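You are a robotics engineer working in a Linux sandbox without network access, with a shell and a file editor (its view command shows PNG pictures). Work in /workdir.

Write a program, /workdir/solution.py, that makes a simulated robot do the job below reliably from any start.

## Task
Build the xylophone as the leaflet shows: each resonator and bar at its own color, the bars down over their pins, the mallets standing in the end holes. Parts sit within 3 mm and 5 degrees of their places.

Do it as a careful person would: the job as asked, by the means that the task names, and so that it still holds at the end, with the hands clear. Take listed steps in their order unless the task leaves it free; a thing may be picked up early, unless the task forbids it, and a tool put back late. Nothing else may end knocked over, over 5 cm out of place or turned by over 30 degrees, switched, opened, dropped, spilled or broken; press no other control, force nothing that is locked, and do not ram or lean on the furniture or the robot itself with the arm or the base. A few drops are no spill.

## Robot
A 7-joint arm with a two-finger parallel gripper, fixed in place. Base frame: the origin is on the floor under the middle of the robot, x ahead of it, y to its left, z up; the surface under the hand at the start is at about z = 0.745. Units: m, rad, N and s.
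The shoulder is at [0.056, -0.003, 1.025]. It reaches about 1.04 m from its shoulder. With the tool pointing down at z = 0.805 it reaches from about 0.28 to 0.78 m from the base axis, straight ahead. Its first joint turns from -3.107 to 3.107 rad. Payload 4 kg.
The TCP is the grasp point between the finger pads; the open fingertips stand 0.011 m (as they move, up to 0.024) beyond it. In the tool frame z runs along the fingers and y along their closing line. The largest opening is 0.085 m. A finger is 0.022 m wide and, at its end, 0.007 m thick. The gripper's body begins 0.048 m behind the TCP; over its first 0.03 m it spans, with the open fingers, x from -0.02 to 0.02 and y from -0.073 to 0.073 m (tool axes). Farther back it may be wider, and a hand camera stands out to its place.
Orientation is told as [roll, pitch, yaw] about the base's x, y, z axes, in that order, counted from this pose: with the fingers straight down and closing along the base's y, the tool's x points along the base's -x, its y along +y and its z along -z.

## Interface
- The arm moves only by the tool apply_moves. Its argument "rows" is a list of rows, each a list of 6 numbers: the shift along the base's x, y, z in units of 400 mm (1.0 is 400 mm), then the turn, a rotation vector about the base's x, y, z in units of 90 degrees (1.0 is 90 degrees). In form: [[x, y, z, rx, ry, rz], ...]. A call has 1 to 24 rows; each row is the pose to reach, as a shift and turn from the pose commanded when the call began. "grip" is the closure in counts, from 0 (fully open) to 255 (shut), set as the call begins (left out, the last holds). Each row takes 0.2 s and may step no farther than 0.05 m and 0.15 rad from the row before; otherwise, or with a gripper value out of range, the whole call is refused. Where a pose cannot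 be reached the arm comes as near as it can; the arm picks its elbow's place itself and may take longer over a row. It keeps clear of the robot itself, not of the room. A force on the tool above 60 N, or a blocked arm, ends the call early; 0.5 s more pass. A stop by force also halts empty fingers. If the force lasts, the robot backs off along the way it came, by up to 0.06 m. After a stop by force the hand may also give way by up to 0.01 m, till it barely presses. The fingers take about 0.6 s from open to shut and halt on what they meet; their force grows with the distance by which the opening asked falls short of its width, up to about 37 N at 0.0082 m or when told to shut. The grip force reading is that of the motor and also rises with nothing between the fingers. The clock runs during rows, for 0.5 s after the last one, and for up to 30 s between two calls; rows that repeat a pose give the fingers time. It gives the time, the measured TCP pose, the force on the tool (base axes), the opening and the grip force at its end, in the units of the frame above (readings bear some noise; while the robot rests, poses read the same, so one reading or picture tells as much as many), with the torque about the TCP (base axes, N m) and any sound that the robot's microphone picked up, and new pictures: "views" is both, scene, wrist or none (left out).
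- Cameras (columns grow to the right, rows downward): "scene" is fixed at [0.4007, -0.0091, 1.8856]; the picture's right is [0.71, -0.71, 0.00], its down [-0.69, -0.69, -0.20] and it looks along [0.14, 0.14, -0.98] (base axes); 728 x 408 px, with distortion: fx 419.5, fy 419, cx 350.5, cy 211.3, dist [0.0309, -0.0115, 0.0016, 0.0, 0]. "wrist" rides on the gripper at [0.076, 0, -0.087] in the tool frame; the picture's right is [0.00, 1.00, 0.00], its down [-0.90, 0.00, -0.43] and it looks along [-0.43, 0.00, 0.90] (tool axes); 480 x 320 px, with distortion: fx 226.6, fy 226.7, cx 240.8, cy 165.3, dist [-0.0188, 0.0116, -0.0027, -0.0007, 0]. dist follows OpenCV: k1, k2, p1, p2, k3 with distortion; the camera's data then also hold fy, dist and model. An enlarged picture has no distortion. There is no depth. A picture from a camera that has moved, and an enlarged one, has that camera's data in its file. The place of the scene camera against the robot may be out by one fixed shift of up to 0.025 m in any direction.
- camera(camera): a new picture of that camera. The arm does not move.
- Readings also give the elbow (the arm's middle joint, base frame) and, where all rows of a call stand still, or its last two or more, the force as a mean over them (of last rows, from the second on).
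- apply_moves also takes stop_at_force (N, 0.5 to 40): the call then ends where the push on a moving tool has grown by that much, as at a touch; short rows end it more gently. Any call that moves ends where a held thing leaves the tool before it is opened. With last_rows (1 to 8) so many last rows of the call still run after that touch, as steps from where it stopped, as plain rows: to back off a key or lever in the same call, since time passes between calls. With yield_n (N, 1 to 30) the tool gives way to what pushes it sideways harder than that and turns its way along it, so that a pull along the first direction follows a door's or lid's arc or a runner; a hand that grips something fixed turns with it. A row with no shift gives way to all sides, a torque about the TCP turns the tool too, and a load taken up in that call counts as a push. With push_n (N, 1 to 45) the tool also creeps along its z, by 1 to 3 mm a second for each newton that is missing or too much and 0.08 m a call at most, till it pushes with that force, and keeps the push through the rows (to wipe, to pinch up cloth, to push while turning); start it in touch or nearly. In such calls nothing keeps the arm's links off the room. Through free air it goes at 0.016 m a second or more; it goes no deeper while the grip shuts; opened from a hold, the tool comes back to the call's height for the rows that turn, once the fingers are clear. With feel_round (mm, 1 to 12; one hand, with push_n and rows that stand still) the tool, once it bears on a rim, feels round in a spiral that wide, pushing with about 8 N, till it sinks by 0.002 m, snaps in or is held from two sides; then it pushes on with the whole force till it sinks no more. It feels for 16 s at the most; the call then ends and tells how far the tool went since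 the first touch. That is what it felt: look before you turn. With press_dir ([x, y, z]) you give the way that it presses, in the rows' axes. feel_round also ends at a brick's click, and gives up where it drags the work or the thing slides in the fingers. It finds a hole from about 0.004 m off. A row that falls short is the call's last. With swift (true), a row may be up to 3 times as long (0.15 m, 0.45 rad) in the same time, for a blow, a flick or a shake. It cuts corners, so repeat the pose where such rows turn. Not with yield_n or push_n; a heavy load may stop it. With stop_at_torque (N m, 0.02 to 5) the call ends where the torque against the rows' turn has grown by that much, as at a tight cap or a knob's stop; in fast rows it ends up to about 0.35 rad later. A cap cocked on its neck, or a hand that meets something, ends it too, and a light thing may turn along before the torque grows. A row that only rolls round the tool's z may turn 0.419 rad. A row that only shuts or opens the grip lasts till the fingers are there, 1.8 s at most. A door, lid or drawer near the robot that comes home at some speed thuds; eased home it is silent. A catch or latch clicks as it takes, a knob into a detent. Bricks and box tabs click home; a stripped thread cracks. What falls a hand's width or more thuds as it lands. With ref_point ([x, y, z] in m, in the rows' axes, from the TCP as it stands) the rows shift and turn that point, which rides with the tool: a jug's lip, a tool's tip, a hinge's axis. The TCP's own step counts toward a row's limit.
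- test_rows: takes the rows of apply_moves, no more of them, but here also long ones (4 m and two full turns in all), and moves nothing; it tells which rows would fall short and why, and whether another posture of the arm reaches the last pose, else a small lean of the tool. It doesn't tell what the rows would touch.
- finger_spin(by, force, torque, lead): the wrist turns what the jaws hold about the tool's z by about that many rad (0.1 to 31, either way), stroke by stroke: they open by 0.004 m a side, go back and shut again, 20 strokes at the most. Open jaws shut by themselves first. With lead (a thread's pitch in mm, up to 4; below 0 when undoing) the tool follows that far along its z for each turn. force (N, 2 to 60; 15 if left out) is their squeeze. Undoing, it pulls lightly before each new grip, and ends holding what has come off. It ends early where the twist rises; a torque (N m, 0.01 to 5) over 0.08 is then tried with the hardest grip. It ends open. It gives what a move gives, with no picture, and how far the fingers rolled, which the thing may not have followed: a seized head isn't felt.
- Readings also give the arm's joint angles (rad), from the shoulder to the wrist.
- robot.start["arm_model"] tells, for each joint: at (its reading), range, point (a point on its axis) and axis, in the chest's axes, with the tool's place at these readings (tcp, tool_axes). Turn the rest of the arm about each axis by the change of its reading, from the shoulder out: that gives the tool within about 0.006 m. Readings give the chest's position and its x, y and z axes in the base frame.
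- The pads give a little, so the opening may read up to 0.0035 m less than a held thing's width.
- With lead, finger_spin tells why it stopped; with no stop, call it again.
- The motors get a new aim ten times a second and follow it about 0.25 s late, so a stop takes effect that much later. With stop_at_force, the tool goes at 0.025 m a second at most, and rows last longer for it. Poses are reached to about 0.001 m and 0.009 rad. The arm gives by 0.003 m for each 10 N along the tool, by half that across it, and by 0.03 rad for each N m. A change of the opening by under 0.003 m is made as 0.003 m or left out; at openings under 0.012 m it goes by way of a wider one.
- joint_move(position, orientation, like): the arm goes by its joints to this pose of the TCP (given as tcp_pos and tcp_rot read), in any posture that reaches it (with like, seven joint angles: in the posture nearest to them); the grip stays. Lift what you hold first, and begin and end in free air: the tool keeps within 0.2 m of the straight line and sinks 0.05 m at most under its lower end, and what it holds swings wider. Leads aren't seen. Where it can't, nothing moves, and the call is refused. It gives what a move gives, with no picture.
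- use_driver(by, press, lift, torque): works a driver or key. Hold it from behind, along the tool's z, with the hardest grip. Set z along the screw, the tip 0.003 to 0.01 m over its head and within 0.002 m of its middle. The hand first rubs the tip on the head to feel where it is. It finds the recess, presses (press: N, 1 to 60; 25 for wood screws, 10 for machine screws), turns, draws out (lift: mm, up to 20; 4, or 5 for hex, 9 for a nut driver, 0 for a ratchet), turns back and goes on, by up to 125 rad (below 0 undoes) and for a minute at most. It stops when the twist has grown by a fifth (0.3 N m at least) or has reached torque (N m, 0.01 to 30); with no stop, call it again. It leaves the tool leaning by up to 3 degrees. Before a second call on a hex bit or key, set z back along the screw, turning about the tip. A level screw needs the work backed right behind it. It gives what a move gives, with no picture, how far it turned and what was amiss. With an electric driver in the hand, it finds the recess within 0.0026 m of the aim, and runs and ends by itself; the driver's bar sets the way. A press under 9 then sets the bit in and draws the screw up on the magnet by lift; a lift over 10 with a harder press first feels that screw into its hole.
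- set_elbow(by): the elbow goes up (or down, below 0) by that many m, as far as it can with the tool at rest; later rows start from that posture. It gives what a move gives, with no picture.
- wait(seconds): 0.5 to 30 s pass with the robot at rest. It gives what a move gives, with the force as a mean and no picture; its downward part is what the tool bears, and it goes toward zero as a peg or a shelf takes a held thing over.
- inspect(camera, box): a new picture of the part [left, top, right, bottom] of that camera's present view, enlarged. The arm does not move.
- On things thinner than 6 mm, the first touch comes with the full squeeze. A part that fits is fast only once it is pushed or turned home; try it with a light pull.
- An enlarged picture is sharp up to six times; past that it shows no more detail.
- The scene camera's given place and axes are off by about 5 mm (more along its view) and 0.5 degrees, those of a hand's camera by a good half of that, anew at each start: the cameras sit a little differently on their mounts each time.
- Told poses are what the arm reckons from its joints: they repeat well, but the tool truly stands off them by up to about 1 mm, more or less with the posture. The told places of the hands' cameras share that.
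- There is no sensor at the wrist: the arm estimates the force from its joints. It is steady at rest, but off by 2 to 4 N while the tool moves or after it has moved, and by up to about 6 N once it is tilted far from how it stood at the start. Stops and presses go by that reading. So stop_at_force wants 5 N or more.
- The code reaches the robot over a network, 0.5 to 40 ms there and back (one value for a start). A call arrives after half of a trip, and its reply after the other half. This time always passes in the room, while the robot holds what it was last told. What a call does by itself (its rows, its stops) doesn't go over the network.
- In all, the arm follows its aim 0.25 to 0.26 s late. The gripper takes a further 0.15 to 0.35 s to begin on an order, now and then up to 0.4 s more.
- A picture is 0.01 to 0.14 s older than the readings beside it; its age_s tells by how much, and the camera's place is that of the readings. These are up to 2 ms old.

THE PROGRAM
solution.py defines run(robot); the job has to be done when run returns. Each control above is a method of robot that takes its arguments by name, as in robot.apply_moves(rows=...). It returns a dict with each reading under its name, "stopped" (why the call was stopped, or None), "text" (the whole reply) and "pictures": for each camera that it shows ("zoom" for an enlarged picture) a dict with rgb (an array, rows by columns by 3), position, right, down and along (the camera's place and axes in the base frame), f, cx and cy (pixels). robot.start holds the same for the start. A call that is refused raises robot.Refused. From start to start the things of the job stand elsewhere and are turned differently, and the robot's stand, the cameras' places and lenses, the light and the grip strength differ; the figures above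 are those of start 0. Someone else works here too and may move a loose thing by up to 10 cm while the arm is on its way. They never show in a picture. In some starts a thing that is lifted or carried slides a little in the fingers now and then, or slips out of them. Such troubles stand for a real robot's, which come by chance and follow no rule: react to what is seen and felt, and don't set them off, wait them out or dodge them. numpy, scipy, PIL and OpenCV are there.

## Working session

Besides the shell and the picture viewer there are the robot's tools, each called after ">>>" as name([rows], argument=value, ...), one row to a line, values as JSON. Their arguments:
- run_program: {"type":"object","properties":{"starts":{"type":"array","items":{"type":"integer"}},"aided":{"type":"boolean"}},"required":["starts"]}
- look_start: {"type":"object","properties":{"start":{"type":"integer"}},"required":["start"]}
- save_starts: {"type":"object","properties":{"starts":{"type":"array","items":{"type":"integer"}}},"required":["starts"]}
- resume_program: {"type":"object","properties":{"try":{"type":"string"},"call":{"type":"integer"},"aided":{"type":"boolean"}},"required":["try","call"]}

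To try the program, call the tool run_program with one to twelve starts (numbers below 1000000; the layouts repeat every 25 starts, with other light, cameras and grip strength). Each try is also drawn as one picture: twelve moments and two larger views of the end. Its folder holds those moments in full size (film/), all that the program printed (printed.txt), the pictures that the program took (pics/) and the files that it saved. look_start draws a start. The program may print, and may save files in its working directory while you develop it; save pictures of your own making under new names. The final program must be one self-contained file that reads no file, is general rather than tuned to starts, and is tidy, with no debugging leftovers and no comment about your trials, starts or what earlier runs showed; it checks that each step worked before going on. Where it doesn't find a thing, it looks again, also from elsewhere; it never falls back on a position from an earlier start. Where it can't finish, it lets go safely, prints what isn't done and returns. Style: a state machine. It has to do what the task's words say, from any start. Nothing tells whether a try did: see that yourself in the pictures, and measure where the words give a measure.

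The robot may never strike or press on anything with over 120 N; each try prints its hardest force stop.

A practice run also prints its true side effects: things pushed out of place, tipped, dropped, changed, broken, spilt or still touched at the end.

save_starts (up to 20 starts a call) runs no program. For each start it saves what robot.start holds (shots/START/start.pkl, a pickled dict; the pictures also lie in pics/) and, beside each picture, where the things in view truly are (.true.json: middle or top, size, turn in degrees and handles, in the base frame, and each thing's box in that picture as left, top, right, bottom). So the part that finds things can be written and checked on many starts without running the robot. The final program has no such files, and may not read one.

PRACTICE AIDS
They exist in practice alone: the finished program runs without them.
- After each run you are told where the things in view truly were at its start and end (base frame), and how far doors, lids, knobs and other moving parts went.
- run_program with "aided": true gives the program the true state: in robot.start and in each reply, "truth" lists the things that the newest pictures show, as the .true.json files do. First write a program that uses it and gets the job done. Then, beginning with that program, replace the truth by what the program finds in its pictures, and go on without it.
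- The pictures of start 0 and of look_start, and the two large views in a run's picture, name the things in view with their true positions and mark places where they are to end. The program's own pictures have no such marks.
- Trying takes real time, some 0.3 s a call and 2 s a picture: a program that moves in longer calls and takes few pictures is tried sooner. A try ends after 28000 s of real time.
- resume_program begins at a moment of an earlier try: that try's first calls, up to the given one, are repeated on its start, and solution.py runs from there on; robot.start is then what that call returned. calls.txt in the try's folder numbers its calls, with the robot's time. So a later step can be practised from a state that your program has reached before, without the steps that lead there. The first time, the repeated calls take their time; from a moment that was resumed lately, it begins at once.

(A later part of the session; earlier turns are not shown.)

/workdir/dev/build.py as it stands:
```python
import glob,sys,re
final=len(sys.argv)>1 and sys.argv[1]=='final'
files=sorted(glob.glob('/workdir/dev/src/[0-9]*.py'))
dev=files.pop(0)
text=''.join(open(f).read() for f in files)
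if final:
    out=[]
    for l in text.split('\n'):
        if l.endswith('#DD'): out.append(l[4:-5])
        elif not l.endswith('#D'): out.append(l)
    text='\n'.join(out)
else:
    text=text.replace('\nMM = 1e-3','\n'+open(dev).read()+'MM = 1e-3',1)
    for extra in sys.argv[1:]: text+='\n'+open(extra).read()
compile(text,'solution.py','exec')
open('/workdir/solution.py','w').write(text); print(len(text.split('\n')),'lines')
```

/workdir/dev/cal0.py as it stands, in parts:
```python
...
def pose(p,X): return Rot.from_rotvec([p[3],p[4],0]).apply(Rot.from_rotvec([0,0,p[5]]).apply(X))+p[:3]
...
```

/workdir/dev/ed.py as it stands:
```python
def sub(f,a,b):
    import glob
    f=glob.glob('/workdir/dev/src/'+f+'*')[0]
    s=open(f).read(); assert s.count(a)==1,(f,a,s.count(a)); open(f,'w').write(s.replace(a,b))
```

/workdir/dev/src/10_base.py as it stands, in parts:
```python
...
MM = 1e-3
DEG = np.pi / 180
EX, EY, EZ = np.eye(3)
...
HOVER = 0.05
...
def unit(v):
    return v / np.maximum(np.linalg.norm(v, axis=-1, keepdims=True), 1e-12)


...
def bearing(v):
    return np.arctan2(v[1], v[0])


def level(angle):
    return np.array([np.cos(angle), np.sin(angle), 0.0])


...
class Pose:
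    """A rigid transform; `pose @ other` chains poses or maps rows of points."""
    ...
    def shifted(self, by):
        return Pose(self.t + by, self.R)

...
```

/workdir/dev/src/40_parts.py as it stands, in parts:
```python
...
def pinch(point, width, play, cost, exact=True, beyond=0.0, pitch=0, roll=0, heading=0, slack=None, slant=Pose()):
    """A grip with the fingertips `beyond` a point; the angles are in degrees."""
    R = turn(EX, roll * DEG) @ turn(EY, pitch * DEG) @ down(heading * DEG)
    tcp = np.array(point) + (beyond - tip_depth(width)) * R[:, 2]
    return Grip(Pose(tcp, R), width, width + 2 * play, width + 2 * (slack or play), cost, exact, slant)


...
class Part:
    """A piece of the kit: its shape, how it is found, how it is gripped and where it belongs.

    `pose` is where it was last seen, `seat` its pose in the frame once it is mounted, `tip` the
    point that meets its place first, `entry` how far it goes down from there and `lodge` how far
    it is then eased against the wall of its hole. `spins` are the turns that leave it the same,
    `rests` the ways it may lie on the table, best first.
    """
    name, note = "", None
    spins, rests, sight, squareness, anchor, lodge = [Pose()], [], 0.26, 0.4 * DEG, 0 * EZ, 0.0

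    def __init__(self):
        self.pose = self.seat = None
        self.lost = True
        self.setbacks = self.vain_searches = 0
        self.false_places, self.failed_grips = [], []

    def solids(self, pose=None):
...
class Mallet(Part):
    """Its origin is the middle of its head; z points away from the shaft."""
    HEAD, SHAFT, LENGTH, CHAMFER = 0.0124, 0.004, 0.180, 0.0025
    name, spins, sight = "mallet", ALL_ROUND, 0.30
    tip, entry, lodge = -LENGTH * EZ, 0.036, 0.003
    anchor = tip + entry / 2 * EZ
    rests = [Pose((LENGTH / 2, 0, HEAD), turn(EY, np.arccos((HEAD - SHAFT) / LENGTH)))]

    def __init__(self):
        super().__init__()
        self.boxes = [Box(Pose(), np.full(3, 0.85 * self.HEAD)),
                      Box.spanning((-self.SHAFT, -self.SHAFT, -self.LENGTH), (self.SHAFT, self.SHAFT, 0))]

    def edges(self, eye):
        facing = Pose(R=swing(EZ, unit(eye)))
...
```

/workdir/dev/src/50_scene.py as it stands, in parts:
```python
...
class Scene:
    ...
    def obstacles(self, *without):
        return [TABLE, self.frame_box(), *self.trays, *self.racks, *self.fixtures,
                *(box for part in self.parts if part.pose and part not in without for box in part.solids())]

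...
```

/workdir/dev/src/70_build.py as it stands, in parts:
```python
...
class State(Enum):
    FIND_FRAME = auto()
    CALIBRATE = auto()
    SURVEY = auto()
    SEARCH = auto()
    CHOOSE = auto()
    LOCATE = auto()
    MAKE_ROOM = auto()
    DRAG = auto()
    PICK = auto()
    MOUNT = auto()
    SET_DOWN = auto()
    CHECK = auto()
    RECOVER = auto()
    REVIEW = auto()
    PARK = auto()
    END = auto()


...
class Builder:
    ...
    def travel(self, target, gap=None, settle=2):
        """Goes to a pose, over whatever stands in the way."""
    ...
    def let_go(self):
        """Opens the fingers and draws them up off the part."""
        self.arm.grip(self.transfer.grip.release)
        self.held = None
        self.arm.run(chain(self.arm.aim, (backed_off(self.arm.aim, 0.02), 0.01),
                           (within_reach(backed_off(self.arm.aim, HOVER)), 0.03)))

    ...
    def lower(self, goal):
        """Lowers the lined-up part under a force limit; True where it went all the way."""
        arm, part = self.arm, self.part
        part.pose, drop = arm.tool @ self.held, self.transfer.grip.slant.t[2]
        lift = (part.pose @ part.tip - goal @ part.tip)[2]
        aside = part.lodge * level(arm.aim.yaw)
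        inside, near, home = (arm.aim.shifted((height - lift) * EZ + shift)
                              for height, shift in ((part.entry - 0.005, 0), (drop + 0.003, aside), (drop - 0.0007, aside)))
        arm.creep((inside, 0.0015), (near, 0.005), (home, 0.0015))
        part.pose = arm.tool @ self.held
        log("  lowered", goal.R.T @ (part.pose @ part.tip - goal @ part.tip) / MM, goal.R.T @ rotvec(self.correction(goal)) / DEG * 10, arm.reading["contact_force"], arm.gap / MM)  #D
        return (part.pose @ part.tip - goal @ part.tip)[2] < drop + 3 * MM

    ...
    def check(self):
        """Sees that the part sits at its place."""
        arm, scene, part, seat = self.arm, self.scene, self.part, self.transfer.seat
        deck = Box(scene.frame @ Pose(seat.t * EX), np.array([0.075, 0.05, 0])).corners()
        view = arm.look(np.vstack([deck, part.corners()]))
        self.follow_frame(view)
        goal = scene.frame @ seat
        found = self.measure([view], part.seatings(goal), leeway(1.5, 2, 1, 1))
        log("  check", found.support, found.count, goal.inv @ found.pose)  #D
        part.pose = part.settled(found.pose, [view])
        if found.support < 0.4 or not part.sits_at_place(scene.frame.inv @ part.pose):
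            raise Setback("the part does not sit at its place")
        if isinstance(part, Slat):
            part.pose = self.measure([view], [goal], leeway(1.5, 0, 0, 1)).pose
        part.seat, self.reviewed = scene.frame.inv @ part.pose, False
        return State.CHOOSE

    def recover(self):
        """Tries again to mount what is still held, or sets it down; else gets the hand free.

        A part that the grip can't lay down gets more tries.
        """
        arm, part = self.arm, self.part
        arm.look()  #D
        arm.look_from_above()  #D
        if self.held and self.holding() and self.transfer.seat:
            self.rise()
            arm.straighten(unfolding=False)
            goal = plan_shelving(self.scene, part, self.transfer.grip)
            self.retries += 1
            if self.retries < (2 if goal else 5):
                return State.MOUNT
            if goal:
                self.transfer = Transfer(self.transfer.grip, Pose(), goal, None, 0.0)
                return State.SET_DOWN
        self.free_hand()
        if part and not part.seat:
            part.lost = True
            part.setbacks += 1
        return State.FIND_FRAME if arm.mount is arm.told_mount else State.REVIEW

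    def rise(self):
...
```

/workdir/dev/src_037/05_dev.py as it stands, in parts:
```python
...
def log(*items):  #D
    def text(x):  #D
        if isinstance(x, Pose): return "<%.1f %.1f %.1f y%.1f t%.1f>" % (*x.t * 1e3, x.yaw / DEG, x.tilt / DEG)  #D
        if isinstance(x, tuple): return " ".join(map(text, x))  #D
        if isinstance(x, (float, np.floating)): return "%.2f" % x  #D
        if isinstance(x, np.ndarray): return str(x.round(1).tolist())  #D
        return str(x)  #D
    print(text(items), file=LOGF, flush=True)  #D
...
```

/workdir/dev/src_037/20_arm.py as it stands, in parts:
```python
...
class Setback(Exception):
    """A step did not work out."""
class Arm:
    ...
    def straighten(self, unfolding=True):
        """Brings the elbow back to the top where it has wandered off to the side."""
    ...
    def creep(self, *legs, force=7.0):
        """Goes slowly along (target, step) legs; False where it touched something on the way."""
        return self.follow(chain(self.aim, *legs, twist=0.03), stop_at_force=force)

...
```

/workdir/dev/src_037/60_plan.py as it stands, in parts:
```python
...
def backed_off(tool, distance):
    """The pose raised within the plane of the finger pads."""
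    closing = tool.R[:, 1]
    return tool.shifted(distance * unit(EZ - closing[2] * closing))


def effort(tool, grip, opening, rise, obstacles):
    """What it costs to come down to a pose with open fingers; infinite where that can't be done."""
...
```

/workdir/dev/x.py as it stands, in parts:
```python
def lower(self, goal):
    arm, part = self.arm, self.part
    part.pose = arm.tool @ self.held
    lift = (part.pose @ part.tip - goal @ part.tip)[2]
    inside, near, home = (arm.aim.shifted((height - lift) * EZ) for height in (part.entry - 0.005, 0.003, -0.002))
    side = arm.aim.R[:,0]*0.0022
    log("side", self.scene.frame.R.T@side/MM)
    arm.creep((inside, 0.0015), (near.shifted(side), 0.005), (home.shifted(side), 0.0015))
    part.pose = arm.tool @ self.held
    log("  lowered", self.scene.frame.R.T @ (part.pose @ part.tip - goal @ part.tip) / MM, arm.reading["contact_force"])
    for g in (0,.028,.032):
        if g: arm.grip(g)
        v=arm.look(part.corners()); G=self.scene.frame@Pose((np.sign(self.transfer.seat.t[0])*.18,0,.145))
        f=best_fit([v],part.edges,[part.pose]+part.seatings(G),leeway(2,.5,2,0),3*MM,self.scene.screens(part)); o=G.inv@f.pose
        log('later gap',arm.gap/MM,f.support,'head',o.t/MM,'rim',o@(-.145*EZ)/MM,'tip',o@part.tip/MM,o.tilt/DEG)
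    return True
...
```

```bash
cd /workdir/dev && cat ed.py && python3 - <<'EOF'
from ed import sub
sub('70', "    CHECK = auto()\n", "    CHECK = auto()\n    TRUE_UP = auto()\n")
sub('70', '''        aside = part.lodge * level(arm.aim.yaw)
        inside, near, home = (arm.aim.shifted((height - lift) * EZ + shift)
                              for height, shift in ((part.entry - 0.005, 0), (drop + 0.003, aside), (drop - 0.0007, aside)))
''', '''        inside, near, home = (arm.aim.shifted((height - lift) * EZ)
                              for height in (part.entry - 0.005, drop + 0.003, drop - 0.0007))
''')
sub('70', '''        part.seat, self.reviewed = scene.frame.inv @ part.pose, False
        return State.CHOOSE
''', '''        part.seat, self.reviewed = scene.frame.inv @ part.pose, False
        return State.TRUE_UP if isinstance(part, Mallet) else State.CHOOSE

    def true_up(self):
        """A mallet has play in its hole: where it leans far, the pads bring its head over its foot."""
        arm, part, place = self.arm, self.part, self.scene.frame @ self.transfer.seat.t
        lean = (part.pose.t - place) * (1, 1, 0)
        log("  lean", lean / MM, np.linalg.norm(lean) / MM)  #D
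        if np.linalg.norm(lean) < part.SWAY + self.retries * 0.1 * MM:
            return State.CHOOSE
        self.retries += 1
        rim = part.entry / part.LENGTH
        foot = (part.PLAY * unit(lean) - rim * lean) / (1 - rim)
        grips = [pinch(place + foot, 2 * part.HEAD, 0.015, 0, beyond=0.008, heading=bearing(lean) / DEG + side)
                 for side in (-90, 90)]
        costs = [effort(grip.pose, grip, grip.opening, HOVER, self.scene.obstacles(part)) for grip in grips]
        if min(costs) == np.inf or self.retries > 2 * self.PATIENCE:
            return State.CHOOSE
        grip = grips[np.argmin(costs)]
        arm.straighten(unfolding=False)
        self.travel(backed_off(grip.pose, HOVER), grip.opening)
        if not arm.creep((grip.pose, 0.005)):
            raise Setback("the fingers met something on their way down")
        arm.grip(grip.width + 1.5 * MM)
        self.let_go()
        return State.CHECK
''')
sub('40', '''point that meets its place first, `entry` how far it goes down from there and `lodge` how far
    it is then eased against the wall of its hole. `spins` are the turns that leave it the same,
    `rests` the ways it may lie on the table, best first.''', '''point that meets its place first and `entry` how far it goes down from there. `spins` are the
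    turns that leave it the same, `rests` the ways it may lie on the table, best first.''')
sub('40', "spins, rests, sight, squareness, anchor, lodge = [Pose()], [], 0.26, 0.4 * DEG, 0 * EZ, 0.0", "spins, rests, sight, squareness, anchor = [Pose()], [], 0.26, 0.4 * DEG, 0 * EZ")
sub('40', '''    """Its origin is the middle of its head; z points away from the shaft."""
    HEAD, SHAFT, LENGTH, CHAMFER = 0.0124, 0.004, 0.180, 0.0025
''', '''    """Its origin is the middle of its head; z points away from the shaft.

    The shaft has PLAY in its hole; the head may stand SWAY off the hole's axis.
    """
    HEAD, SHAFT, LENGTH, CHAMFER, PLAY, SWAY = 0.0124, 0.004, 0.180, 0.0025, 0.001, 0.004
''')
sub('40', "tip, entry, lodge = -LENGTH * EZ, 0.036, 0.003", "tip, entry = -LENGTH * EZ, 0.036")
EOF
grep -n "lodge" src/*.py; python3 build.py; cat q.py s.py
```

```text
def sub(f,a,b):
    import glob
    f=glob.glob('/workdir/dev/src/'+f+'*')[0]
    s=open(f).read(); assert s.count(a)==1,(f,a,s.count(a)); open(f,'w').write(s.replace(a,b))
2350 lines
# only what is unusual
import sys,glob,re
for r in sys.argv[1:]:
  for d in sorted(glob.glob(f'/workdir/runs/{r}*')):
    L=open(d+'/log.txt').read().split('\n'); print('==',d[14:],open(d+'/printed.txt').read().strip()[-110:]); st=''; nsurv=0; low={}; inS=False; out=[]
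    for l in L:
        w=l.split()
        if not w: continue
        if len(w)>2 and w[1][0]=='#':
            st=' '.join(w[1:2]+[w[2][:4]]+[x[:4] for x in w[3:]]); inS=w[2]=='SURVEY' and nsurv==0; nsurv+=w[2]=='SURVEY'
            if w[2] in('SURVEY','FIND_FRAME','SET_DOWN','PUSH') and not inS and w[1]!='#0': out.append(w[0]+'s '+st)
        elif w[0]=='search':
            m=re.search(r'([\d.]+) (\d+) ([\d.]+) <',l)
            if not inS or not m or float(m.group(3))<.5: out.append('  '+l.strip()[:100])
        elif w[0] in('SETBACK','doubt','path'): out.append(st+' | '+l.strip()[:100])
        elif w[0] in('stop','stop:'):
            if 'SET_' not in st or 'force on' not in l: out.append(st+' | stop '+('force' if 'force on' in l else l[8:75])+' '+l[l.find('['):][:60])
        elif w[0] in('aside','above','frame','held','check'):
            v=float(w[2] if w[0]=='above' else w[1])
            if v<low.get(w[0],(9,))[0]: low[w[0]]=(v,st)
            if w[0]=='held' and max(abs(float(x)) for x in re.findall(r'-?[\d.]+',' '.join(w[3:])))>2.5: out.append(st+' | '+l.strip())
            if w[0]=='check':
                x=[float(t) for t in re.findall(r'-?[\d.]+',' '.join(w[3:]))]
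                if 'mall' in st: low['m'+st[:4]]=(x[4],'%.0fmm'%((x[0]**2+x[1]**2)**.5))
                elif max(map(abs,x[:2]))>1.6 or abs(x[2])>2.5 or x[4]>1.5: out.append(st+' | '+l.strip())
    for o in out[:16]: print('  ',o)
    if len(out)>16: print('   ...',len(out)-16,'more')
    print('   low:',' '.join(f'{k} {v[0]} ({v[1].split()[0]})' for k,v in low.items()))
# one line a part
import sys,glob,re
for r in sys.argv[1:]:
    d=glob.glob(f'/workdir/runs/{r}*')[0]; print('==',d[14:]); cur=''
    for l in open(d+'/log.txt'):
        w=l.split()
        if not w: continue
        if len(w)>2 and w[2]=='LOCATE': print(cur); cur=' '.join([w[1],w[3][:4],w[-1][:3]])
        elif w[0] in('aside','above'): cur+=' '+w[1][1:]
        elif w[0]=='plan': cur+=' p'+w[1][:-1]+('' if 'seat' in l else 'T')
        elif w[0]=='gripped': cur+=' g'+w[1][:-1]
        elif w[0]=='frame': cur+=' f'+w[1][1:]
        elif w[0]=='held': cur+=' h'+w[1][1:]+(re.sub(' ','',''.join(w[3:])) if max(abs(float(x)) for x in re.findall(r'-?[\d.]+',' '.join(w[3:])))>1.2 else '')
        elif w[0]=='line': cur+='|'
        elif w[0]=='lowered': cur+=' L'+''.join(w[1:4])
        elif w[0]=='check': cur+=' c'+w[1][1:]+' '+' '.join(w[3:])
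        elif w[0] in('SETBACK','calibrated','seek','path','doubt') or len(w)>2 and w[2] in('SURVEY','PARK','SEARCH','FIND_FRAME','SET_DOWN'): cur+='\n   '+l.strip()[:110]
        elif w[0]=='stop': cur+=' STOP'
    print(cur)
```

>>> run_program(starts=[199,145,157,129,138,142])

```text
start 199: the program ran to its end; ended at 991 s after 552 calls; force stops 0; side effects: none; picture: runs/044_start199/film.png
truly, at the start (base frame, m): xylophone frame middle [0.603, 0.047, 0.793], turned -94.0 degrees; red resonator middle [0.487, -0.259, 0.795], turned -91.0 degrees; red xylophone bar middle [0.478, 0.401, 0.761], turned 2.0 degrees; orange resonator middle [0.43, -0.202, 0.791], turned -91.0 degrees; orange xylophone bar middle [0.604, 0.397, 0.761], turned 2.0 degrees; yellow resonator middle [0.545, -0.26, 0.787], turned -91.0 degrees; yellow xylophone bar middle [0.352, 0.389, 0.761], turned 2.0 degrees; green resonator middle [0.372, -0.2, 0.785], turned -91.0 degrees; green xylophone bar middle [0.562, 0.404, 0.761], turned 2.0 degrees; teal resonator middle [0.429, -0.258, 0.781], turned -91.0 degrees; teal xylophone bar middle [0.436, 0.392, 0.761], turned 2.0 degrees; blue resonator middle [0.546, -0.204, 0.778], turned -91.0 degrees; blue xylophone bar middle [0.646, 0.407, 0.761], turned 2.0 degrees; purple resonator middle [0.384, -0.367, 0.776], turned -91.0 degrees; purple xylophone bar middle [0.52, 0.394, 0.761], turned 2.0 degrees; pink resonator middle [0.488, -0.203, 0.774], turned -91.0 degrees
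truly, at the end (base frame, m): xylophone frame middle [0.603, 0.047, 0.793], turned -94.0 degrees; red xylophone bar middle [0.614, 0.188, 0.853], turned -94.0 degrees; orange xylophone bar middle [0.611, 0.147, 0.853], turned -95.0 degrees; yellow resonator middle [0.608, 0.108, 0.809], turned 10.0 degrees; yellow xylophone bar middle [0.608, 0.107, 0.853], turned -94.0 degrees; green resonator middle [0.605, 0.068, 0.811], turned -6.0 degrees; green xylophone bar middle [0.605, 0.068, 0.853], turned -94.0 degrees; teal resonator middle [0.602, 0.028, 0.815], turned -6.0 degrees; teal xylophone bar middle [0.601, 0.028, 0.853], turned -94.0 degrees; blue resonator middle [0.599, -0.011, 0.818], turned -81.0 degrees; blue xylophone bar middle [0.599, -0.013, 0.853], turned -94.0 degrees; purple resonator middle [0.596, -0.053, 0.82], turned -110.0 degrees; purple xylophone bar middle [0.596, -0.053, 0.853], turned -94.0 degrees; pink resonator middle [0.592, -0.092, 0.821], turned -6.0 degrees; pink xylophone bar middle [0.592, -0.092, 0.853], turned -94.0 degrees; pin rail middle [0.645, 0.044, 0.848], turned 86.0 degrees
The xylophone is built.

start 145: the program ran to its end; ended at 805 s after 459 calls; force stops 0; side effects: none; picture: runs/044_start145/film.png
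truly, at the start (base frame, m): xylophone frame middle [0.575, -0.05, 0.793], turned -90.0 degrees; red resonator middle [0.486, -0.363, 0.795], turned -90.0 degrees; red xylophone bar middle [0.489, 0.287, 0.761], turned 0.0 degrees; orange resonator middle [0.406, -0.254, 0.781], turned -122.0 degrees; orange xylophone bar middle [0.615, 0.279, 0.761], turned 0.0 degrees; yellow resonator middle [0.544, -0.363, 0.787], turned -90.0 degrees; yellow xylophone bar middle [0.354, 0.218, 0.761], turned -177.0 degrees; green resonator middle [0.37, -0.307, 0.785], turned -90.0 degrees; green xylophone bar middle [0.573, 0.287, 0.761], turned 0.0 degrees; teal resonator middle [0.428, -0.363, 0.781], turned -90.0 degrees; teal xylophone bar middle [0.447, 0.278, 0.761], turned 0.0 degrees; blue resonator middle [0.544, -0.307, 0.778], turned -90.0 degrees; blue xylophone bar middle [0.676, 0.204, 0.761], turned 3.0 degrees; purple resonator middle [0.37, -0.363, 0.776], turned -90.0 degrees; purple xylophone bar middle [0.531, 0.279, 0.761], turned 0.0 degrees; pink resonator middle [0.463, -0.198, 0.764], turned -119.0 degrees
truly, at the end (base frame, m): xylophone frame middle [0.575, -0.05, 0.793], turned -90.0 degrees; red resonator middle [0.574, 0.09, 0.801], turned -30.0 degrees; red xylophone bar middle [0.576, 0.089, 0.853], turned -90.0 degrees; orange resonator middle [0.575, 0.05, 0.805], turned -32.0 degrees; orange xylophone bar middle [0.575, 0.049, 0.853], turned -90.0 degrees; yellow resonator middle [0.575, 0.01, 0.809], turned 15.0 degrees; yellow xylophone bar middle [0.574, 0.009, 0.853], turned -90.0 degrees; green resonator middle [0.575, -0.03, 0.811], turned -104.0 degrees; green xylophone bar middle [0.576, -0.031, 0.853], turned -90.0 degrees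; teal resonator middle [0.575, -0.07, 0.815], turned -105.0 degrees; teal xylophone bar middle [0.576, -0.071, 0.853], turned -90.0 degrees; blue resonator middle [0.575, -0.11, 0.818], turned -90.0 degrees; blue xylophone bar middle [0.576, -0.11, 0.853], turned -90.0 degrees; purple resonator middle [0.575, -0.15, 0.82], turned -105.0 degrees; purple xylophone bar middle [0.575, -0.151, 0.853], turned -90.0 degrees; pink resonator middle [0.575, -0.19, 0.821], turned 177.0 degrees
The xylophone is built.

start 157: the program ran to its end; ended at 805 s after 449 calls; force stops 0; side effects: none; picture: runs/044_start157/film.png
truly, at the start (base frame, m): xylophone frame middle [0.604, -0.002, 0.793], turned -82.0 degrees; red resonator middle [0.536, -0.313, 0.795], turned -90.0 degrees; red xylophone bar middle [0.527, 0.343, 0.761], turned -4.0 degrees; orange resonator middle [0.472, -0.206, 0.781], turned -16.0 degrees; orange xylophone bar middle [0.653, 0.327, 0.761], turned -4.0 degrees; yellow resonator middle [0.637, -0.311, 0.787], turned 2.0 degrees; yellow xylophone bar middle [0.401, 0.343, 0.761], turned -4.0 degrees; green resonator middle [0.42, -0.257, 0.785], turned -90.0 degrees; green xylophone bar middle [0.611, 0.338, 0.761], turned -4.0 degrees; teal resonator middle [0.478, -0.313, 0.781], turned -90.0 degrees; teal xylophone bar middle [0.485, 0.338, 0.761], turned -4.0 degrees; blue resonator middle [0.594, -0.257, 0.778], turned -90.0 degrees; blue xylophone bar middle [0.695, 0.333, 0.761], turned -4.0 degrees; purple resonator middle [0.42, -0.313, 0.776], turned -90.0 degrees; purple xylophone bar middle [0.569, 0.333, 0.761], turned -4.0 degrees; pink resonator middle [0.536, -0.257, 0.774], turned -90.0 degrees
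truly, at the end (base frame, m): xylophone frame middle [0.604, -0.002, 0.793], turned -82.0 degrees; red resonator middle [0.584, 0.136, 0.801], turned -52.0 degrees; red xylophone bar middle [0.585, 0.136, 0.853], turned -82.0 degrees; orange resonator middle [0.59, 0.097, 0.805], turned 82.0 degrees; orange xylophone bar middle [0.59, 0.097, 0.853], turned -82.0 degrees; yellow resonator middle [0.596, 0.058, 0.809], turned 130.0 degrees; yellow xylophone bar middle [0.596, 0.058, 0.853], turned -82.0 degrees; green resonator middle [0.601, 0.017, 0.811], turned -112.0 degrees; green xylophone bar middle [0.602, 0.018, 0.853], turned -82.0 degrees; teal resonator middle [0.607, -0.022, 0.815], turned -112.0 degrees; teal xylophone bar middle [0.608, -0.022, 0.853], turned -82.0 degrees; blue resonator middle [0.613, -0.062, 0.818], turned 173.0 degrees; blue xylophone bar middle [0.614, -0.061, 0.853], turned -82.0 degrees; purple resonator middle [0.619, -0.102, 0.82], turned -97.0 degrees; purple xylophone bar middle [0.62, -0.101, 0.853], turned -82.0 degrees; pink resonator middle [0.624, -0.141, 0.821], turned -127.0 degrees
The xylophone is built.

start 129: the program ran to its end; ended at 866 s after 512 calls; force stops 0; side effects: none; picture: runs/044_start129/film.png
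truly, at the start (base frame, m): xylophone frame middle [0.546, -0.04, 0.793], turned -93.0 degrees; red resonator middle [0.489, -0.366, 0.795], turned -92.0 degrees; red xylophone bar middle [0.496, 0.306, 0.761], turned 3.0 degrees; orange resonator middle [0.399, -0.254, 0.781], turned -122.0 degrees; orange xylophone bar middle [0.622, 0.305, 0.761], turned 3.0 degrees; yellow resonator middle [0.547, -0.368, 0.787], turned -92.0 degrees; yellow xylophone bar middle [0.361, 0.207, 0.761], turned -6.0 degrees; green resonator middle [0.375, -0.307, 0.785], turned -92.0 degrees; green xylophone bar middle [0.58, 0.311, 0.761], turned 3.0 degrees; teal resonator middle [0.431, -0.365, 0.781], turned -92.0 degrees; teal xylophone bar middle [0.454, 0.296, 0.761], turned 3.0 degrees; blue resonator middle [0.549, -0.312, 0.778], turned -92.0 degrees; blue xylophone bar middle [0.664, 0.315, 0.761], turned 3.0 degrees; purple resonator middle [0.373, -0.363, 0.776], turned -92.0 degrees; purple xylophone bar middle [0.538, 0.3, 0.761], turned 3.0 degrees; pink resonator middle [0.491, -0.31, 0.774], turned -92.0 degrees
truly, at the end (base frame, m): xylophone frame middle [0.546, -0.04, 0.793], turned -93.0 degrees; red resonator middle [0.553, 0.099, 0.801], turned -35.0 degrees; red xylophone bar middle [0.553, 0.1, 0.853], turned -93.0 degrees; orange resonator middle [0.55, 0.06, 0.805], turned -36.0 degrees; orange xylophone bar middle [0.551, 0.059, 0.853], turned -93.0 degrees; yellow resonator middle [0.549, 0.02, 0.809], turned 22.0 degrees; yellow xylophone bar middle [0.548, 0.02, 0.853], turned -93.0 degrees; green resonator middle [0.547, -0.02, 0.811], turned 11.0 degrees; green xylophone bar middle [0.547, -0.02, 0.853], turned -93.0 degrees; teal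 resonator middle [0.545, -0.06, 0.815], turned -150.0 degrees; teal xylophone bar middle [0.544, -0.06, 0.853], turned -93.0 degrees; blue resonator middle [0.543, -0.101, 0.818], turned 154.0 degrees; blue xylophone bar middle [0.542, -0.1, 0.853], turned -93.0 degrees; purple resonator middle [0.54, -0.14, 0.82], turned -109.0 degrees; purple xylophone bar middle [0.541, -0.14, 0.853], turned -93.0 degrees; pink resonator middle [0.539, -0.18, 0.821], turned -125.0 degrees
The xylophone is built.

start 138: the program ran to its end; ended at 900 s after 523 calls; force stops 0; side effects: none; picture: runs/044_start138/film.png
truly, at the start (base frame, m): xylophone frame middle [0.55, -0.036, 0.793], turned -106.0 degrees; red resonator middle [0.486, -0.366, 0.795], turned -95.0 degrees; red xylophone bar middle [0.488, 0.31, 0.761], turned -2.0 degrees; orange resonator middle [0.433, -0.306, 0.791], turned -95.0 degrees; orange xylophone bar middle [0.614, 0.299, 0.761], turned -2.0 degrees; yellow resonator middle [0.543, -0.371, 0.787], turned -95.0 degrees; yellow xylophone bar middle [0.331, 0.326, 0.757], turned -3.0 degrees; green resonator middle [0.375, -0.301, 0.785], turned -95.0 degrees; green xylophone bar middle [0.572, 0.308, 0.761], turned -2.0 degrees; teal resonator middle [0.428, -0.361, 0.781], turned -95.0 degrees; teal xylophone bar middle [0.446, 0.303, 0.761], turned -2.0 degrees; blue resonator middle [0.548, -0.316, 0.778], turned -95.0 degrees; blue xylophone bar middle [0.656, 0.306, 0.761], turned -2.0 degrees; purple resonator middle [0.37, -0.356, 0.776], turned -95.0 degrees; purple xylophone bar middle [0.53, 0.301, 0.761], turned -2.0 degrees; pink resonator middle [0.491, -0.311, 0.774], turned -95.0 degrees
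truly, at the end (base frame, m): xylophone frame middle [0.55, -0.036, 0.793], turned -106.0 degrees; red xylophone bar middle [0.588, 0.099, 0.853], turned -105.0 degrees; orange xylophone bar middle [0.577, 0.061, 0.853], turned -105.0 degrees; yellow resonator middle [0.566, 0.023, 0.809], turned -36.0 degrees; yellow xylophone bar middle [0.566, 0.022, 0.853], turned -105.0 degrees; green resonator middle [0.555, -0.016, 0.811], turned -5.0 degrees; green xylophone bar middle [0.556, -0.017, 0.853], turned -105.0 degrees; teal resonator middle [0.545, -0.055, 0.815], turned -5.0 degrees; teal xylophone bar middle [0.545, -0.056, 0.853], turned -105.0 degrees; blue resonator middle [0.533, -0.093, 0.818], turned -98.0 degrees; blue xylophone bar middle [0.535, -0.093, 0.853], turned -105.0 degrees; purple resonator middle [0.523, -0.132, 0.82], turned -125.0 degrees; purple xylophone bar middle [0.523, -0.131, 0.853], turned -106.0 degrees; pink resonator middle [0.512, -0.17, 0.821], turned -141.0 degrees; pink xylophone bar middle [0.512, -0.171, 0.853], turned -105.0 degrees; pin rail middle [0.509, -0.025, 0.848], turned 74.0 degrees
The xylophone is built.

start 142: the program ran to its end; ended at 734 s after 417 calls; force stops 0; side effects: none; picture: runs/044_start142/film.png
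truly, at the start (base frame, m): xylophone frame middle [0.566, -0.058, 0.793], turned -96.0 degrees; red resonator middle [0.486, -0.372, 0.795], turned -87.0 degrees; red xylophone bar middle [0.479, 0.292, 0.761], turned -2.0 degrees; orange resonator middle [0.432, -0.264, 0.781], turned 66.0 degrees; orange xylophone bar middle [0.605, 0.279, 0.761], turned -2.0 degrees; yellow resonator middle [0.585, -0.365, 0.787], turned 7.0 degrees; yellow xylophone bar middle [0.325, 0.234, 0.76], turned 6.0 degrees; green resonator middle [0.367, -0.322, 0.785], turned -87.0 degrees; green xylophone bar middle [0.563, 0.289, 0.761], turned -2.0 degrees; teal resonator middle [0.428, -0.375, 0.781], turned -87.0 degrees; teal xylophone bar middle [0.437, 0.286, 0.761], turned -2.0 degrees; blue resonator middle [0.541, -0.313, 0.778], turned -87.0 degrees; blue xylophone bar middle [0.647, 0.286, 0.761], turned -2.0 degrees; purple resonator middle [0.37, -0.378, 0.776], turned -87.0 degrees; purple xylophone bar middle [0.521, 0.283, 0.761], turned -2.0 degrees; pink resonator middle [0.483, -0.316, 0.774], turned -87.0 degrees
truly, at the end (base frame, m): xylophone frame middle [0.566, -0.058, 0.793], turned -96.0 degrees; red resonator middle [0.58, 0.082, 0.801], turned -32.0 degrees; red xylophone bar middle [0.58, 0.081, 0.853], turned -95.0 degrees; orange resonator middle [0.576, 0.041, 0.805], turned 150.0 degrees; orange xylophone bar middle [0.575, 0.041, 0.853], turned -96.0 degrees; yellow resonator middle [0.572, 0.003, 0.809], turned -134.0 degrees; yellow xylophone bar middle [0.57, 0.002, 0.853], turned -96.0 degrees; green resonator middle [0.568, -0.037, 0.811], turned 18.0 degrees; green xylophone bar middle [0.568, -0.039, 0.853], turned -96.0 degrees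; teal resonator middle [0.564, -0.077, 0.815], turned -107.0 degrees; teal xylophone bar middle [0.564, -0.078, 0.853], turned -96.0 degrees; blue resonator middle [0.56, -0.118, 0.818], turned -29.0 degrees; blue xylophone bar middle [0.561, -0.118, 0.853], turned -96.0 degrees; purple resonator middle [0.556, -0.158, 0.82], turned -107.0 degrees; purple xylophone bar middle [0.557, -0.158, 0.853], turned -96.0 degrees; pink resonator middle [0.553, -0.197, 0.821], turned -122.0 degrees
The xylophone is built.
```

```bash
cd /workdir/dev && rm -rf src_044 && cp -r src src_044 && python3 q.py 044; for d in /workdir/runs/044*; do echo $(basename $d) $(grep -E "^  lean|TRUE_UP|MOUNT mallet" $d/log.txt | awk '/MOUNT/{printf " |"} /lean/{printf " %s",$NF}'); done
```

```text
== 044_start129 The xylophone is built.
   #106 PICK teal reso | stop topped in row 6: the held thing left the tool; the commanded pose i [-1.7, -0.3, -1.9] [0.4, 0.1, 0.4] 
   #106 PICK teal reso | SETBACK teal resonator the arm was stopped on its way
     search teal resonator 0.76 168 0.76 <454.9 -332.4 786.5 y53.6 t76.0>
   260s #130 SET_ teal reso
   #157 PICK blue reso | stop topped in row 6: the held thing left the tool; the commanded pose i [1.4, -0.7, 0.3] [-0.3, 0.6, -0.1] 
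   #157 PICK blue reso | SETBACK blue resonator the arm was stopped on its way
     search blue resonator 0.74 190 0.74 <547.2 -312.8 803.2 y0.0 t0.1>
   #181 MOUN blue reso | stop force [0.2, -0.5, -1.0] [0.1, -0.0, 31.8] 
   #197 CHEC blue reso | check 0.85 54 <1.8 -0.3 2.1 y-0.0 t0.1>
   #240 MOUN pin rail | stop force [-1.0, 0.5, -0.5] [-0.5, 0.1, 4.5] 
   #263 MOUN pin rail | stop force [0.5, -0.4, -0.9] [0.3, 0.3, 3.1] 
   #283 PICK red bar | stop topped in row 6: the held thing left the tool; the commanded pose i [0.3, -0.8, -0.6] [-0.3, -0.2, -13.3] 
   #283 PICK red bar | SETBACK red bar the arm was stopped on its way
     search red bar 0.87 186 0.87 <495.1 306.4 762.6 y92.8 t2.0>
   #444 MOUN mall | held 0.73 72 [-3.1, 0.1, -2.1] [0.1, 0.8, -0.0]
   low: aside 0.64 (#198) above 0.65 (#153) frame 0.6 (#452) held 0.73 (#444) check 0.73 (#213) m#452 3.3 (9mm) m#458 1.3 (4mm) m#464 1.6 (7mm) m#470 3.4 (11mm) m#476 1.8 (5mm) m#482 1.2 (4mm) m#498 3.6 (9mm) m#504 0.8 (4mm)
== 044_start138 The xylophone is built.
   #44 MOUN red reso | stop topped in row 1: the held thing left the tool; the commanded pose i [-1.5, 2.0, -1.2] [-101.7, -465.9, -41.0] 
   #44 MOUN red reso | SETBACK red resonator the arm was stopped on its way
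     search red resonator 0.88 214 0.88 <486.9 -367.3 836.2 y0.0 t0.3>
   #74 CHEC red reso | check 0.90 54 <2.2 0.1 2.0 y0.0 t0.2>
   #82 MOUN oran reso | stop topped in row 4: the held thing left the tool; the commanded pose i [0.0, 1.6, 0.0] [-123.8, -316.5, 10.2] 
   #82 MOUN oran reso | SETBACK orange resonator the arm was stopped on its way
     search orange resonator 0.81 152 0.81 <498.8 -241.7 761.4 y161.3 t85.9>
   206s #107 SET_ blue reso
   234s #120 SET_ oran reso
   261s #133 SET_ oran reso
   #133 SET_ oran reso | stop topped in row 15: the held thing left the tool; the commanded pose  [0.9, 0.8, 0.0] [-23.1, -23.9, -6.3] 
   #133 SET_ oran reso | SETBACK orange resonator the arm was stopped on its way
     search orange resonator 0.95 132 0.95 <418.9 77.6 760.5 y68.0 t86.4>
   352s #187 SET_ oran reso
   #228 CHEC teal reso | check 0.93 54 <1.7 -0.6 1.8 y-0.0 t0.3>
   #325 MOUN red bar | held 0.98 61 [0.1, 0.0, 3.6] [-0.1, 0.5, 0.1]
   ... 2 more
   low: aside 0.62 (#97) above 0.62 (#99) frame 0.78 (#490) held 0.65 (#120) check 0.86 (#179) m#490 0.3 (2mm) m#508 3.3 (8mm) m#515 0.3 (1mm)
== 044_start142 The xylophone is built.
   #189 CHEC pin rail | check 0.87 97 <0.5 -0.4 2.8 y0.1 t0.3>
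   #197 MOUN pin rail | held 0.77 98 [-2.8, 0.2, 0.8] [-0.5, 0.8, -0.2]
   #197 MOUN pin rail | held 0.90 104 [1.2, -0.1, 3.4] [0.1, 1.5, 0.0]
   low: aside 0.7 (#135) above 0.63 (#135) frame 0.71 (#376) held 0.72 (#249) check 0.87 (#189) m#358 2.7 (8mm) m#364 1.8 (7mm) m#370 3.2 (8mm) m#376 2.3 (7mm) m#382 1.1 (3mm) m#397 1.2 (4mm) m#403 3.2 (10mm) m#409 1.4 (4mm)
== 044_start145 The xylophone is built.
   #68 CHEC oran reso | check 0.85 54 <1.8 0.5 2.8 y-0.0 t0.1>
   301s #158 SET_ pink reso
   341s #176 SET_ pink reso
   low: aside 0.55 (#165) above 0.57 (#328) frame 0.73 (#394) held 0.8 (#60) check 0.85 (#68) m#394 0.5 (3mm) m#409 3.4 (10mm) m#415 1.7 (6mm) m#421 3.4 (9mm) m#427 3.3 (10mm) m#433 1.6 (6mm) m#439 3.3 (9mm) m#445 3.1 (10mm) m#451 1.7 (3mm)
== 044_start157 The xylophone is built.
   #151 CHEC purp reso | check 0.89 54 <2.0 0.0 2.1 y-0.0 t0.1>
   #295 DRAG blue bar | stop force [0.1, 0.6, -0.3] [-0.2, 0.1, 7.5] 
     search blue bar 1.00 159 1.00 <723.7 308.8 757.5 y86.1 t90.9>
   575s #312 SET_ blue bar
   #312 SET_ blue bar | held 0.40 58 [-12.3, 0.5, 16.5] [1.0, -12.3, 0.8]
   #312 SET_ blue bar | SETBACK blue bar the part is not in the fingers as it was
   #315 RECO blue bar | stop force [1.6, 2.0, -3.2] [0.2, -0.0, 10.9] 
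     search blue bar 0.91 244 0.59 <423.5 -25.8 813.7 y171.3 t90.1>
   626s #338 SET_ blue bar
   low: aside 0.78 (#101) above 0.57 (#375) frame 0.71 (#412) held 0.4 (#312) check 0.85 (#118) m#412 0.2 (2mm) m#428 1.4 (4mm) m#435 1.2 (4mm) m#441 1.8 (4mm)
== 044_start199 The xylophone is built.
   #133 CHEC blue reso | check 0.89 54 <2.0 0.3 1.6 y-0.0 t0.2>
   366s #198 SET_ pin rail
   #207 DRAG pin rail | stop force [1.1, -0.9, 0.5] [0.3, -0.5, 7.1] 
     search pin rail 0.96 377 0.96 <348.1 80.9 754.3 y82.7 t94.9>
   #219 DRAG pin rail | stop force [0.3, 0.1, 0.1] [0.1, 0.1, 5.5] 
     search pin rail 0.92 384 0.92 <332.5 75.3 754.1 y82.1 t94.1>
   #231 DRAG pin rail | stop force [0.1, -0.6, 0.8] [-0.6, -0.4, 5.9] 
     search pin rail 0.93 384 0.93 <315.8 66.2 754.2 y82.5 t92.2>
   474s #250 SET_ pin rail
   #250 SET_ pin rail | path 61 room -20.17 top 0.90
   #351 PICK teal bar | stop topped in row 6: the held thing left the tool; the commanded pose i [0.1, 0.1, -1.5] [0.5, 0.5, -5.9] 
   #351 PICK teal bar | SETBACK teal bar the arm was stopped on its way
     search teal bar 0.90 204 0.90 <435.8 392.3 762.0 y91.5 t1.8>
   #383 LOCA blue bar | path 3 room -2.54 top 0.89
   low: aside 0.73 (#83) above 0.71 (#149) frame 0.66 (#544) held 0.7 (#198) check 0.87 (#148) m#448 1.8 (5mm) m#454 3.4 (10mm) m#460 1.6 (5mm) m#466 1.6 (6mm) m#472 1.6 (5mm) m#478 3.1 (11mm) m#484 3.3 (10mm) m#490 1.9 (7mm) m#496 1.9 (7mm) m#502 3.1 (9mm) m#508 0.5 (1mm) m#526 3.0 (8mm) m#532 2.7 (8mm) m#538 1.7 (6mm) m#544 1.2 (3mm)
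044_start129 | 9.09 4.34 6.65 10.56 5.38 3.80 | 9.33 3.60
044_start138 | 2.13 | 8.42 1.26
044_start142 | 7.49 6.70 7.71 6.75 3.44 | 4.15 9.51 3.61
044_start145 | 2.60 | 9.60 6.10 8.91 9.85 6.14 9.34 9.82 3.35
044_start157 | 1.87 | 4.19 4.21 4.10
044_start199 | 4.89 10.35 5.45 6.41 5.19 10.56 10.02 6.85 6.82 8.92 1.27 | 7.93 7.72 6.41 3.42
```

```bash
cd /workdir/runs && awk '/#288 |#289 |#29[0-9] /{p=1} /#36[0-9] /{p=0} p' 044_start157/log.txt | cut -c1-190 | head -70; echo; awk '/#19[0-9] /{p=1} /#27[0-9] /{p=0} p' 044_start199/log.txt | cut -c1-190 | head -70
```

```text
502 #292 CHECK teal bar
  frame 0.94 116 <-0.1 -0.0 0.2 y-0.1 t0.0>
  check 0.97 64 <0.2 0.2 0.2 y0.2 t0.3>
502 #293 CHOOSE teal bar
502 #293 LOCATE blue bar
  aside 0.92 61 <0.1 -2.0 -0.1 y0.2 t20.9>
506 #295 MAKE_ROOM blue bar
506 #295 DRAG blue bar
  drag <702.2 333.5 796.6 y30.0 t165.0> [45.0, -53.6, 0.0]
  stop stopped in row 18: the force on the tool changed by as much as was asked; the commanded pose now lies on the row's line, as far along as the tool got [0.1, 0.6, -0.3] [-0.2, 0.1, 7.5]
  touched [-0.2, 0.1, -2.5] [0.1, 0.6, -0.3]
  wiped [44.1, -50.1, -25.2] [-2.9, 0.0, 4.7]
550 #299 SEARCH blue bar
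  search blue bar 1.00 159 1.00 <723.7 308.8 757.5 y86.1 t90.9>
558 #305 CHOOSE blue bar
558 #305 LOCATE blue bar
  aside 1.00 64 <-0.3 -0.8 0.9 y-0.4 t1.2>
  plan 12.91 <-62.7 25.0 4.4 y29.6 t98.6> <425.9 -28.0 814.5 y38.1 t90.0> tool <732.9 245.2 831.8 y80.1 t148.5> 83.14
  above 0.93 0.80 64 <-0.2 0.7 -0.2 y-0.0 t0.2> <724.2 308.5 758.2 y86.0 t90.1>
569 #309 PICK blue bar
  gripped 13.30 19.90 [0.2, -0.0, -0.1] [-1.7, -0.4, 0.7]
575 #312 SET_DOWN blue bar
  held 0.40 58 [-12.3, 0.5, 16.5] [1.0, -12.3, 0.8]
SETBACK blue bar the part is not in the fingers as it was
582 #315 RECOVER blue bar
  stop stopped in row 9: the force on the tool changed by as much as was asked; the commanded pose now lies on the row's line, as far along as the tool got [1.6, 2.0, -3.2] [0.2, -0.0, 10.9]
591 #320 REVIEW blue bar
  frame 0.90 80 <0.1 -0.0 0.1 y-0.0 t0.0>
  frame 0.98 189 <0.1 0.1 -0.3 y0.0 t0.0>
599 #325 SEARCH blue bar
  search blue bar 0.91 244 0.59 <423.5 -25.8 813.7 y171.3 t90.1>
607 #331 CHOOSE blue bar
607 #331 LOCATE blue bar
  aside 1.00 71 <1.2 -0.8 -0.6 y0.0 t0.5>
  plan 8.11 <-64.5 0.0 17.3 y0.0 t122.0> <425.9 -28.0 751.5 y98.1 t0.0> tool <437.2 -16.0 928.2 y37.0 t148.0> 36.97
  above 1.00 0.99 77 <-0.3 0.4 0.0 y-0.1 t0.3> <423.2 -26.0 814.0 y-129.0 t90.3>
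619 #335 PICK blue bar
  gripped 26.00 37.60 [0.5, -0.3, 0.1] [-1.6, -0.7, 0.6]
626 #338 SET_DOWN blue bar
  held 0.92 73 [-0.2, -0.1, -0.1] [0.0, -0.5, -0.3]
  stop stopped in row 11: the force on the tool changed by as much as was asked; the commanded pose now lies on the row's line, as far along as the tool got [-4.1, 0.9, -1.1] [0.1, 0.4, 8.2]
  set down <0.5 -0.1 -0.1 y0.3 t0.0> [-4.1, 0.9, -1.1]
638 #344 LOCATE blue bar
  elbow -0.76 [-0.8, 1.1, -0.2, 1.5, -0.5, 1.4, 2.6] [-0.1, 0.2, 0.3]
  aside 0.98 85 <-1.3 -0.4 -1.6 y-0.5 t0.6>
  plan 3.78 <6.1 0.0 26.4 y0.0 t165.0> seat tool <425.1 -22.4 827.8 y97.8 t165.0> 97.82
  above 0.95 0.94 77 <-0.7 -0.2 0.0 y0.2 t0.2> <426.2 -29.1 751.4 y98.0 t0.2>
645 #349 PICK blue bar
  gripped 26.00 30.60 [-0.2, -0.1, -0.1] [0.4, -1.3, -0.4]
651 #352 MOUNT blue bar
  frame 0.97 107 <0.1 -0.0 0.1 y-0.1 t0.0>
  held 0.96 73 [0.2, 0.1, 0.4] [0.1, -0.4, -0.0]
  frame 0.91 94 <-0.2 -0.0 0.1 y-0.0 t0.0>
  held 0.88 73 [-0.2, -0.1, -0.2] [-0.1, 0.3, 0.1]
    line [-0.3, 0.2, -0.6] [-1.1, 3.2, 3.0]
  lowered [0.4, 0.2, 1.5] [-1.1, 3.2, 3.0] [-0.9, -1.6, 0.1] 26.00
664 #359 CHECK blue bar
  frame 0.87 87 <0.3 0.2 0.1 y-0.0 t0.0>
  check 0.89 73 <0.4 0.1 -0.1 y-0.2 t0.4>

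360 #195 PICK pin rail
  gripped 43.90 34.10 [-0.1, -0.1, 0.1] [-0.1, 1.6, -0.7]
366 #198 SET_DOWN pin rail
  held 0.70 86 [0.1, 0.3, 1.0] [-1.1, 0.7, -0.1]
  stop stopped in row 11: the force on the tool changed by as much as was asked; the commanded pose now lies on the row's line, as far along as the tool got [-0.4, 0.1, 1.9] [0.4, 0.1, 7.5] 
  set down <-0.2 -0.0 0.1 y0.0 t0.1> [-0.4, 0.1, 1.9]
383 #205 LOCATE pin rail
  aside 0.86 128 <0.4 2.7 -0.8 y-1.0 t9.4>
386 #207 MAKE_ROOM pin rail
386 #207 DRAG pin rail
  drag <356.4 87.7 787.5 y30.0 t180.0> [-18.8, -6.8, 0.0]
  stop stopped in row 18: the force on the tool changed by as much as was asked; the commanded pose now lies on the row's line, as far along as the tool got [1.1, -0.9, 0.5] [0.3, -0.5, 7.1]
  touched [0.3, -0.5, -2.9] [1.1, -0.9, 0.5]
  wiped [-16.1, -5.8, -2.9] [3.9, 2.2, 10.3]
398 #211 SEARCH pin rail
  search pin rail 0.96 377 0.96 <348.1 80.9 754.3 y82.7 t94.9>
405 #217 CHOOSE pin rail
405 #217 LOCATE pin rail
  aside 0.84 128 <-0.2 3.4 0.4 y-0.7 t4.5>
412 #219 MAKE_ROOM pin rail
412 #219 DRAG pin rail
  drag <340.5 82.7 789.1 y30.0 t180.0> [-18.8, -6.8, 0.0]
  stop stopped in row 19: the force on the tool changed by as much as was asked; the commanded pose now lies on the row's line, as far along as the tool got [0.3, 0.1, 0.1] [0.1, 0.1, 5.5] 
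  touched [0.1, 0.1, -4.5] [0.3, 0.1, 0.1]
  wiped [-16.7, -5.9, -4.5] [2.7, 1.7, 10.5]
425 #223 SEARCH pin rail
  search pin rail 0.92 384 0.92 <332.5 75.3 754.1 y82.1 t94.1>
433 #229 CHOOSE pin rail
433 #229 LOCATE pin rail
  aside 0.86 128 <-0.4 1.7 -0.4 y-0.7 t5.3>
437 #231 MAKE_ROOM pin rail
437 #231 DRAG pin rail
  drag <320.4 74.5 790.7 y30.0 t165.0> [-17.3, -10.0, 0.0]
  stop stopped in row 18: the force on the tool changed by as much as was asked; the commanded pose now lies on the row's line, as far along as the tool got [0.1, -0.6, 0.8] [-0.6, -0.4, 5.9
  touched [-0.6, -0.4, -4.1] [0.1, -0.6, 0.8]
  wiped [-17.0, -9.4, -4.1] [0.2, 0.9, 9.2]
449 #235 SEARCH pin rail
  search pin rail 0.93 384 0.93 <315.8 66.2 754.2 y82.5 t92.2>
457 #241 CHOOSE pin rail
457 #241 LOCATE pin rail
  aside 0.88 128 <-0.2 2.1 -0.1 y-1.2 t9.6>
  plan 13.00 <-120.0 17.6 20.7 y-90.0 t110.0> <365.3 85.8 753.0 y85.5 t90.0> tool <323.8 -53.7 820.7 y-7.9 t150.4> -7.53
  above 0.80 0.72 100 <-1.0 -0.6 1.3 y1.3 t9.5> <316.5 65.7 753.4 y82.6 t90.0>
  plan 8.40 <0.0 17.6 20.7 y-90.0 t110.0> <423.5 61.2 761.0 y55.5 t0.0> tool <337.1 63.1 821.0 y-7.4 t160.0> -7.39
  above 0.81 0.79 158 <0.5 -0.4 0.2 y-0.1 t0.1> <316.7 66.2 753.0 y82.6 t90.1>
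468 #247 PICK pin rail
  gripped 43.90 40.50 [-0.2, 0.2, 0.4] [-1.4, -1.2, 1.7]
474 #250 SET_DOWN pin rail
  path 61 room -20.17 top 0.90
  held 0.73 89 [1.1, -0.6, -0.1] [-0.6, -1.0, 0.6]
  stop stopped in row 11: the force on the tool changed by as much as was asked; the commanded pose now lies on the row's line, as far along as the tool got [-1.2, 1.5, 2.0] [0.1, 0.2, 9.8] 
  set down <0.4 0.0 2.0 y-0.7 t0.0> [-1.2, 1.5, 2.0]
499 #258 LOCATE pin rail
  aside 0.96 142 <-0.7 -1.3 -1.9 y-0.2 t2.1>
  plan 1.15 <76.0 0.0 10.0 y0.0 t180.0> seat tool <468.0 122.8 823.0 y54.7 t180.0> 54.66
  above 0.92 0.92 101 <0.3 -1.1 -2.0 y0.0 t0.0> <425.2 60.4 761.0 y54.7 t0.0>
512 #263 PICK pin rail
  gripped 16.00 35.70 [-0.2, 0.1, 0.1] [-0.6, -0.3, 0.7]
519 #266 MOUNT pin rail
  frame 0.89 139 <-0.0 0.1 -0.0 y0.1 t0.0>
  held 0.93 71 [-0.3, 0.2, 1.6] [0.3, 1.4, 0.0]
  frame 0.94 111 <-0.2 0.1 0.1 y-0.1 t0.0>
  held 0.94 71 [-0.1, 0.1, -1.2] [0.3, -0.5, -0.0]
    line [0.1, -0.0, -1.0] [-1.1, -5.0, -0.0]
  lowered [-0.2, -0.5, 0.6] [-1.7, 1.3, -0.0] [-1.3, -0.5, 5.3] 16.00
```

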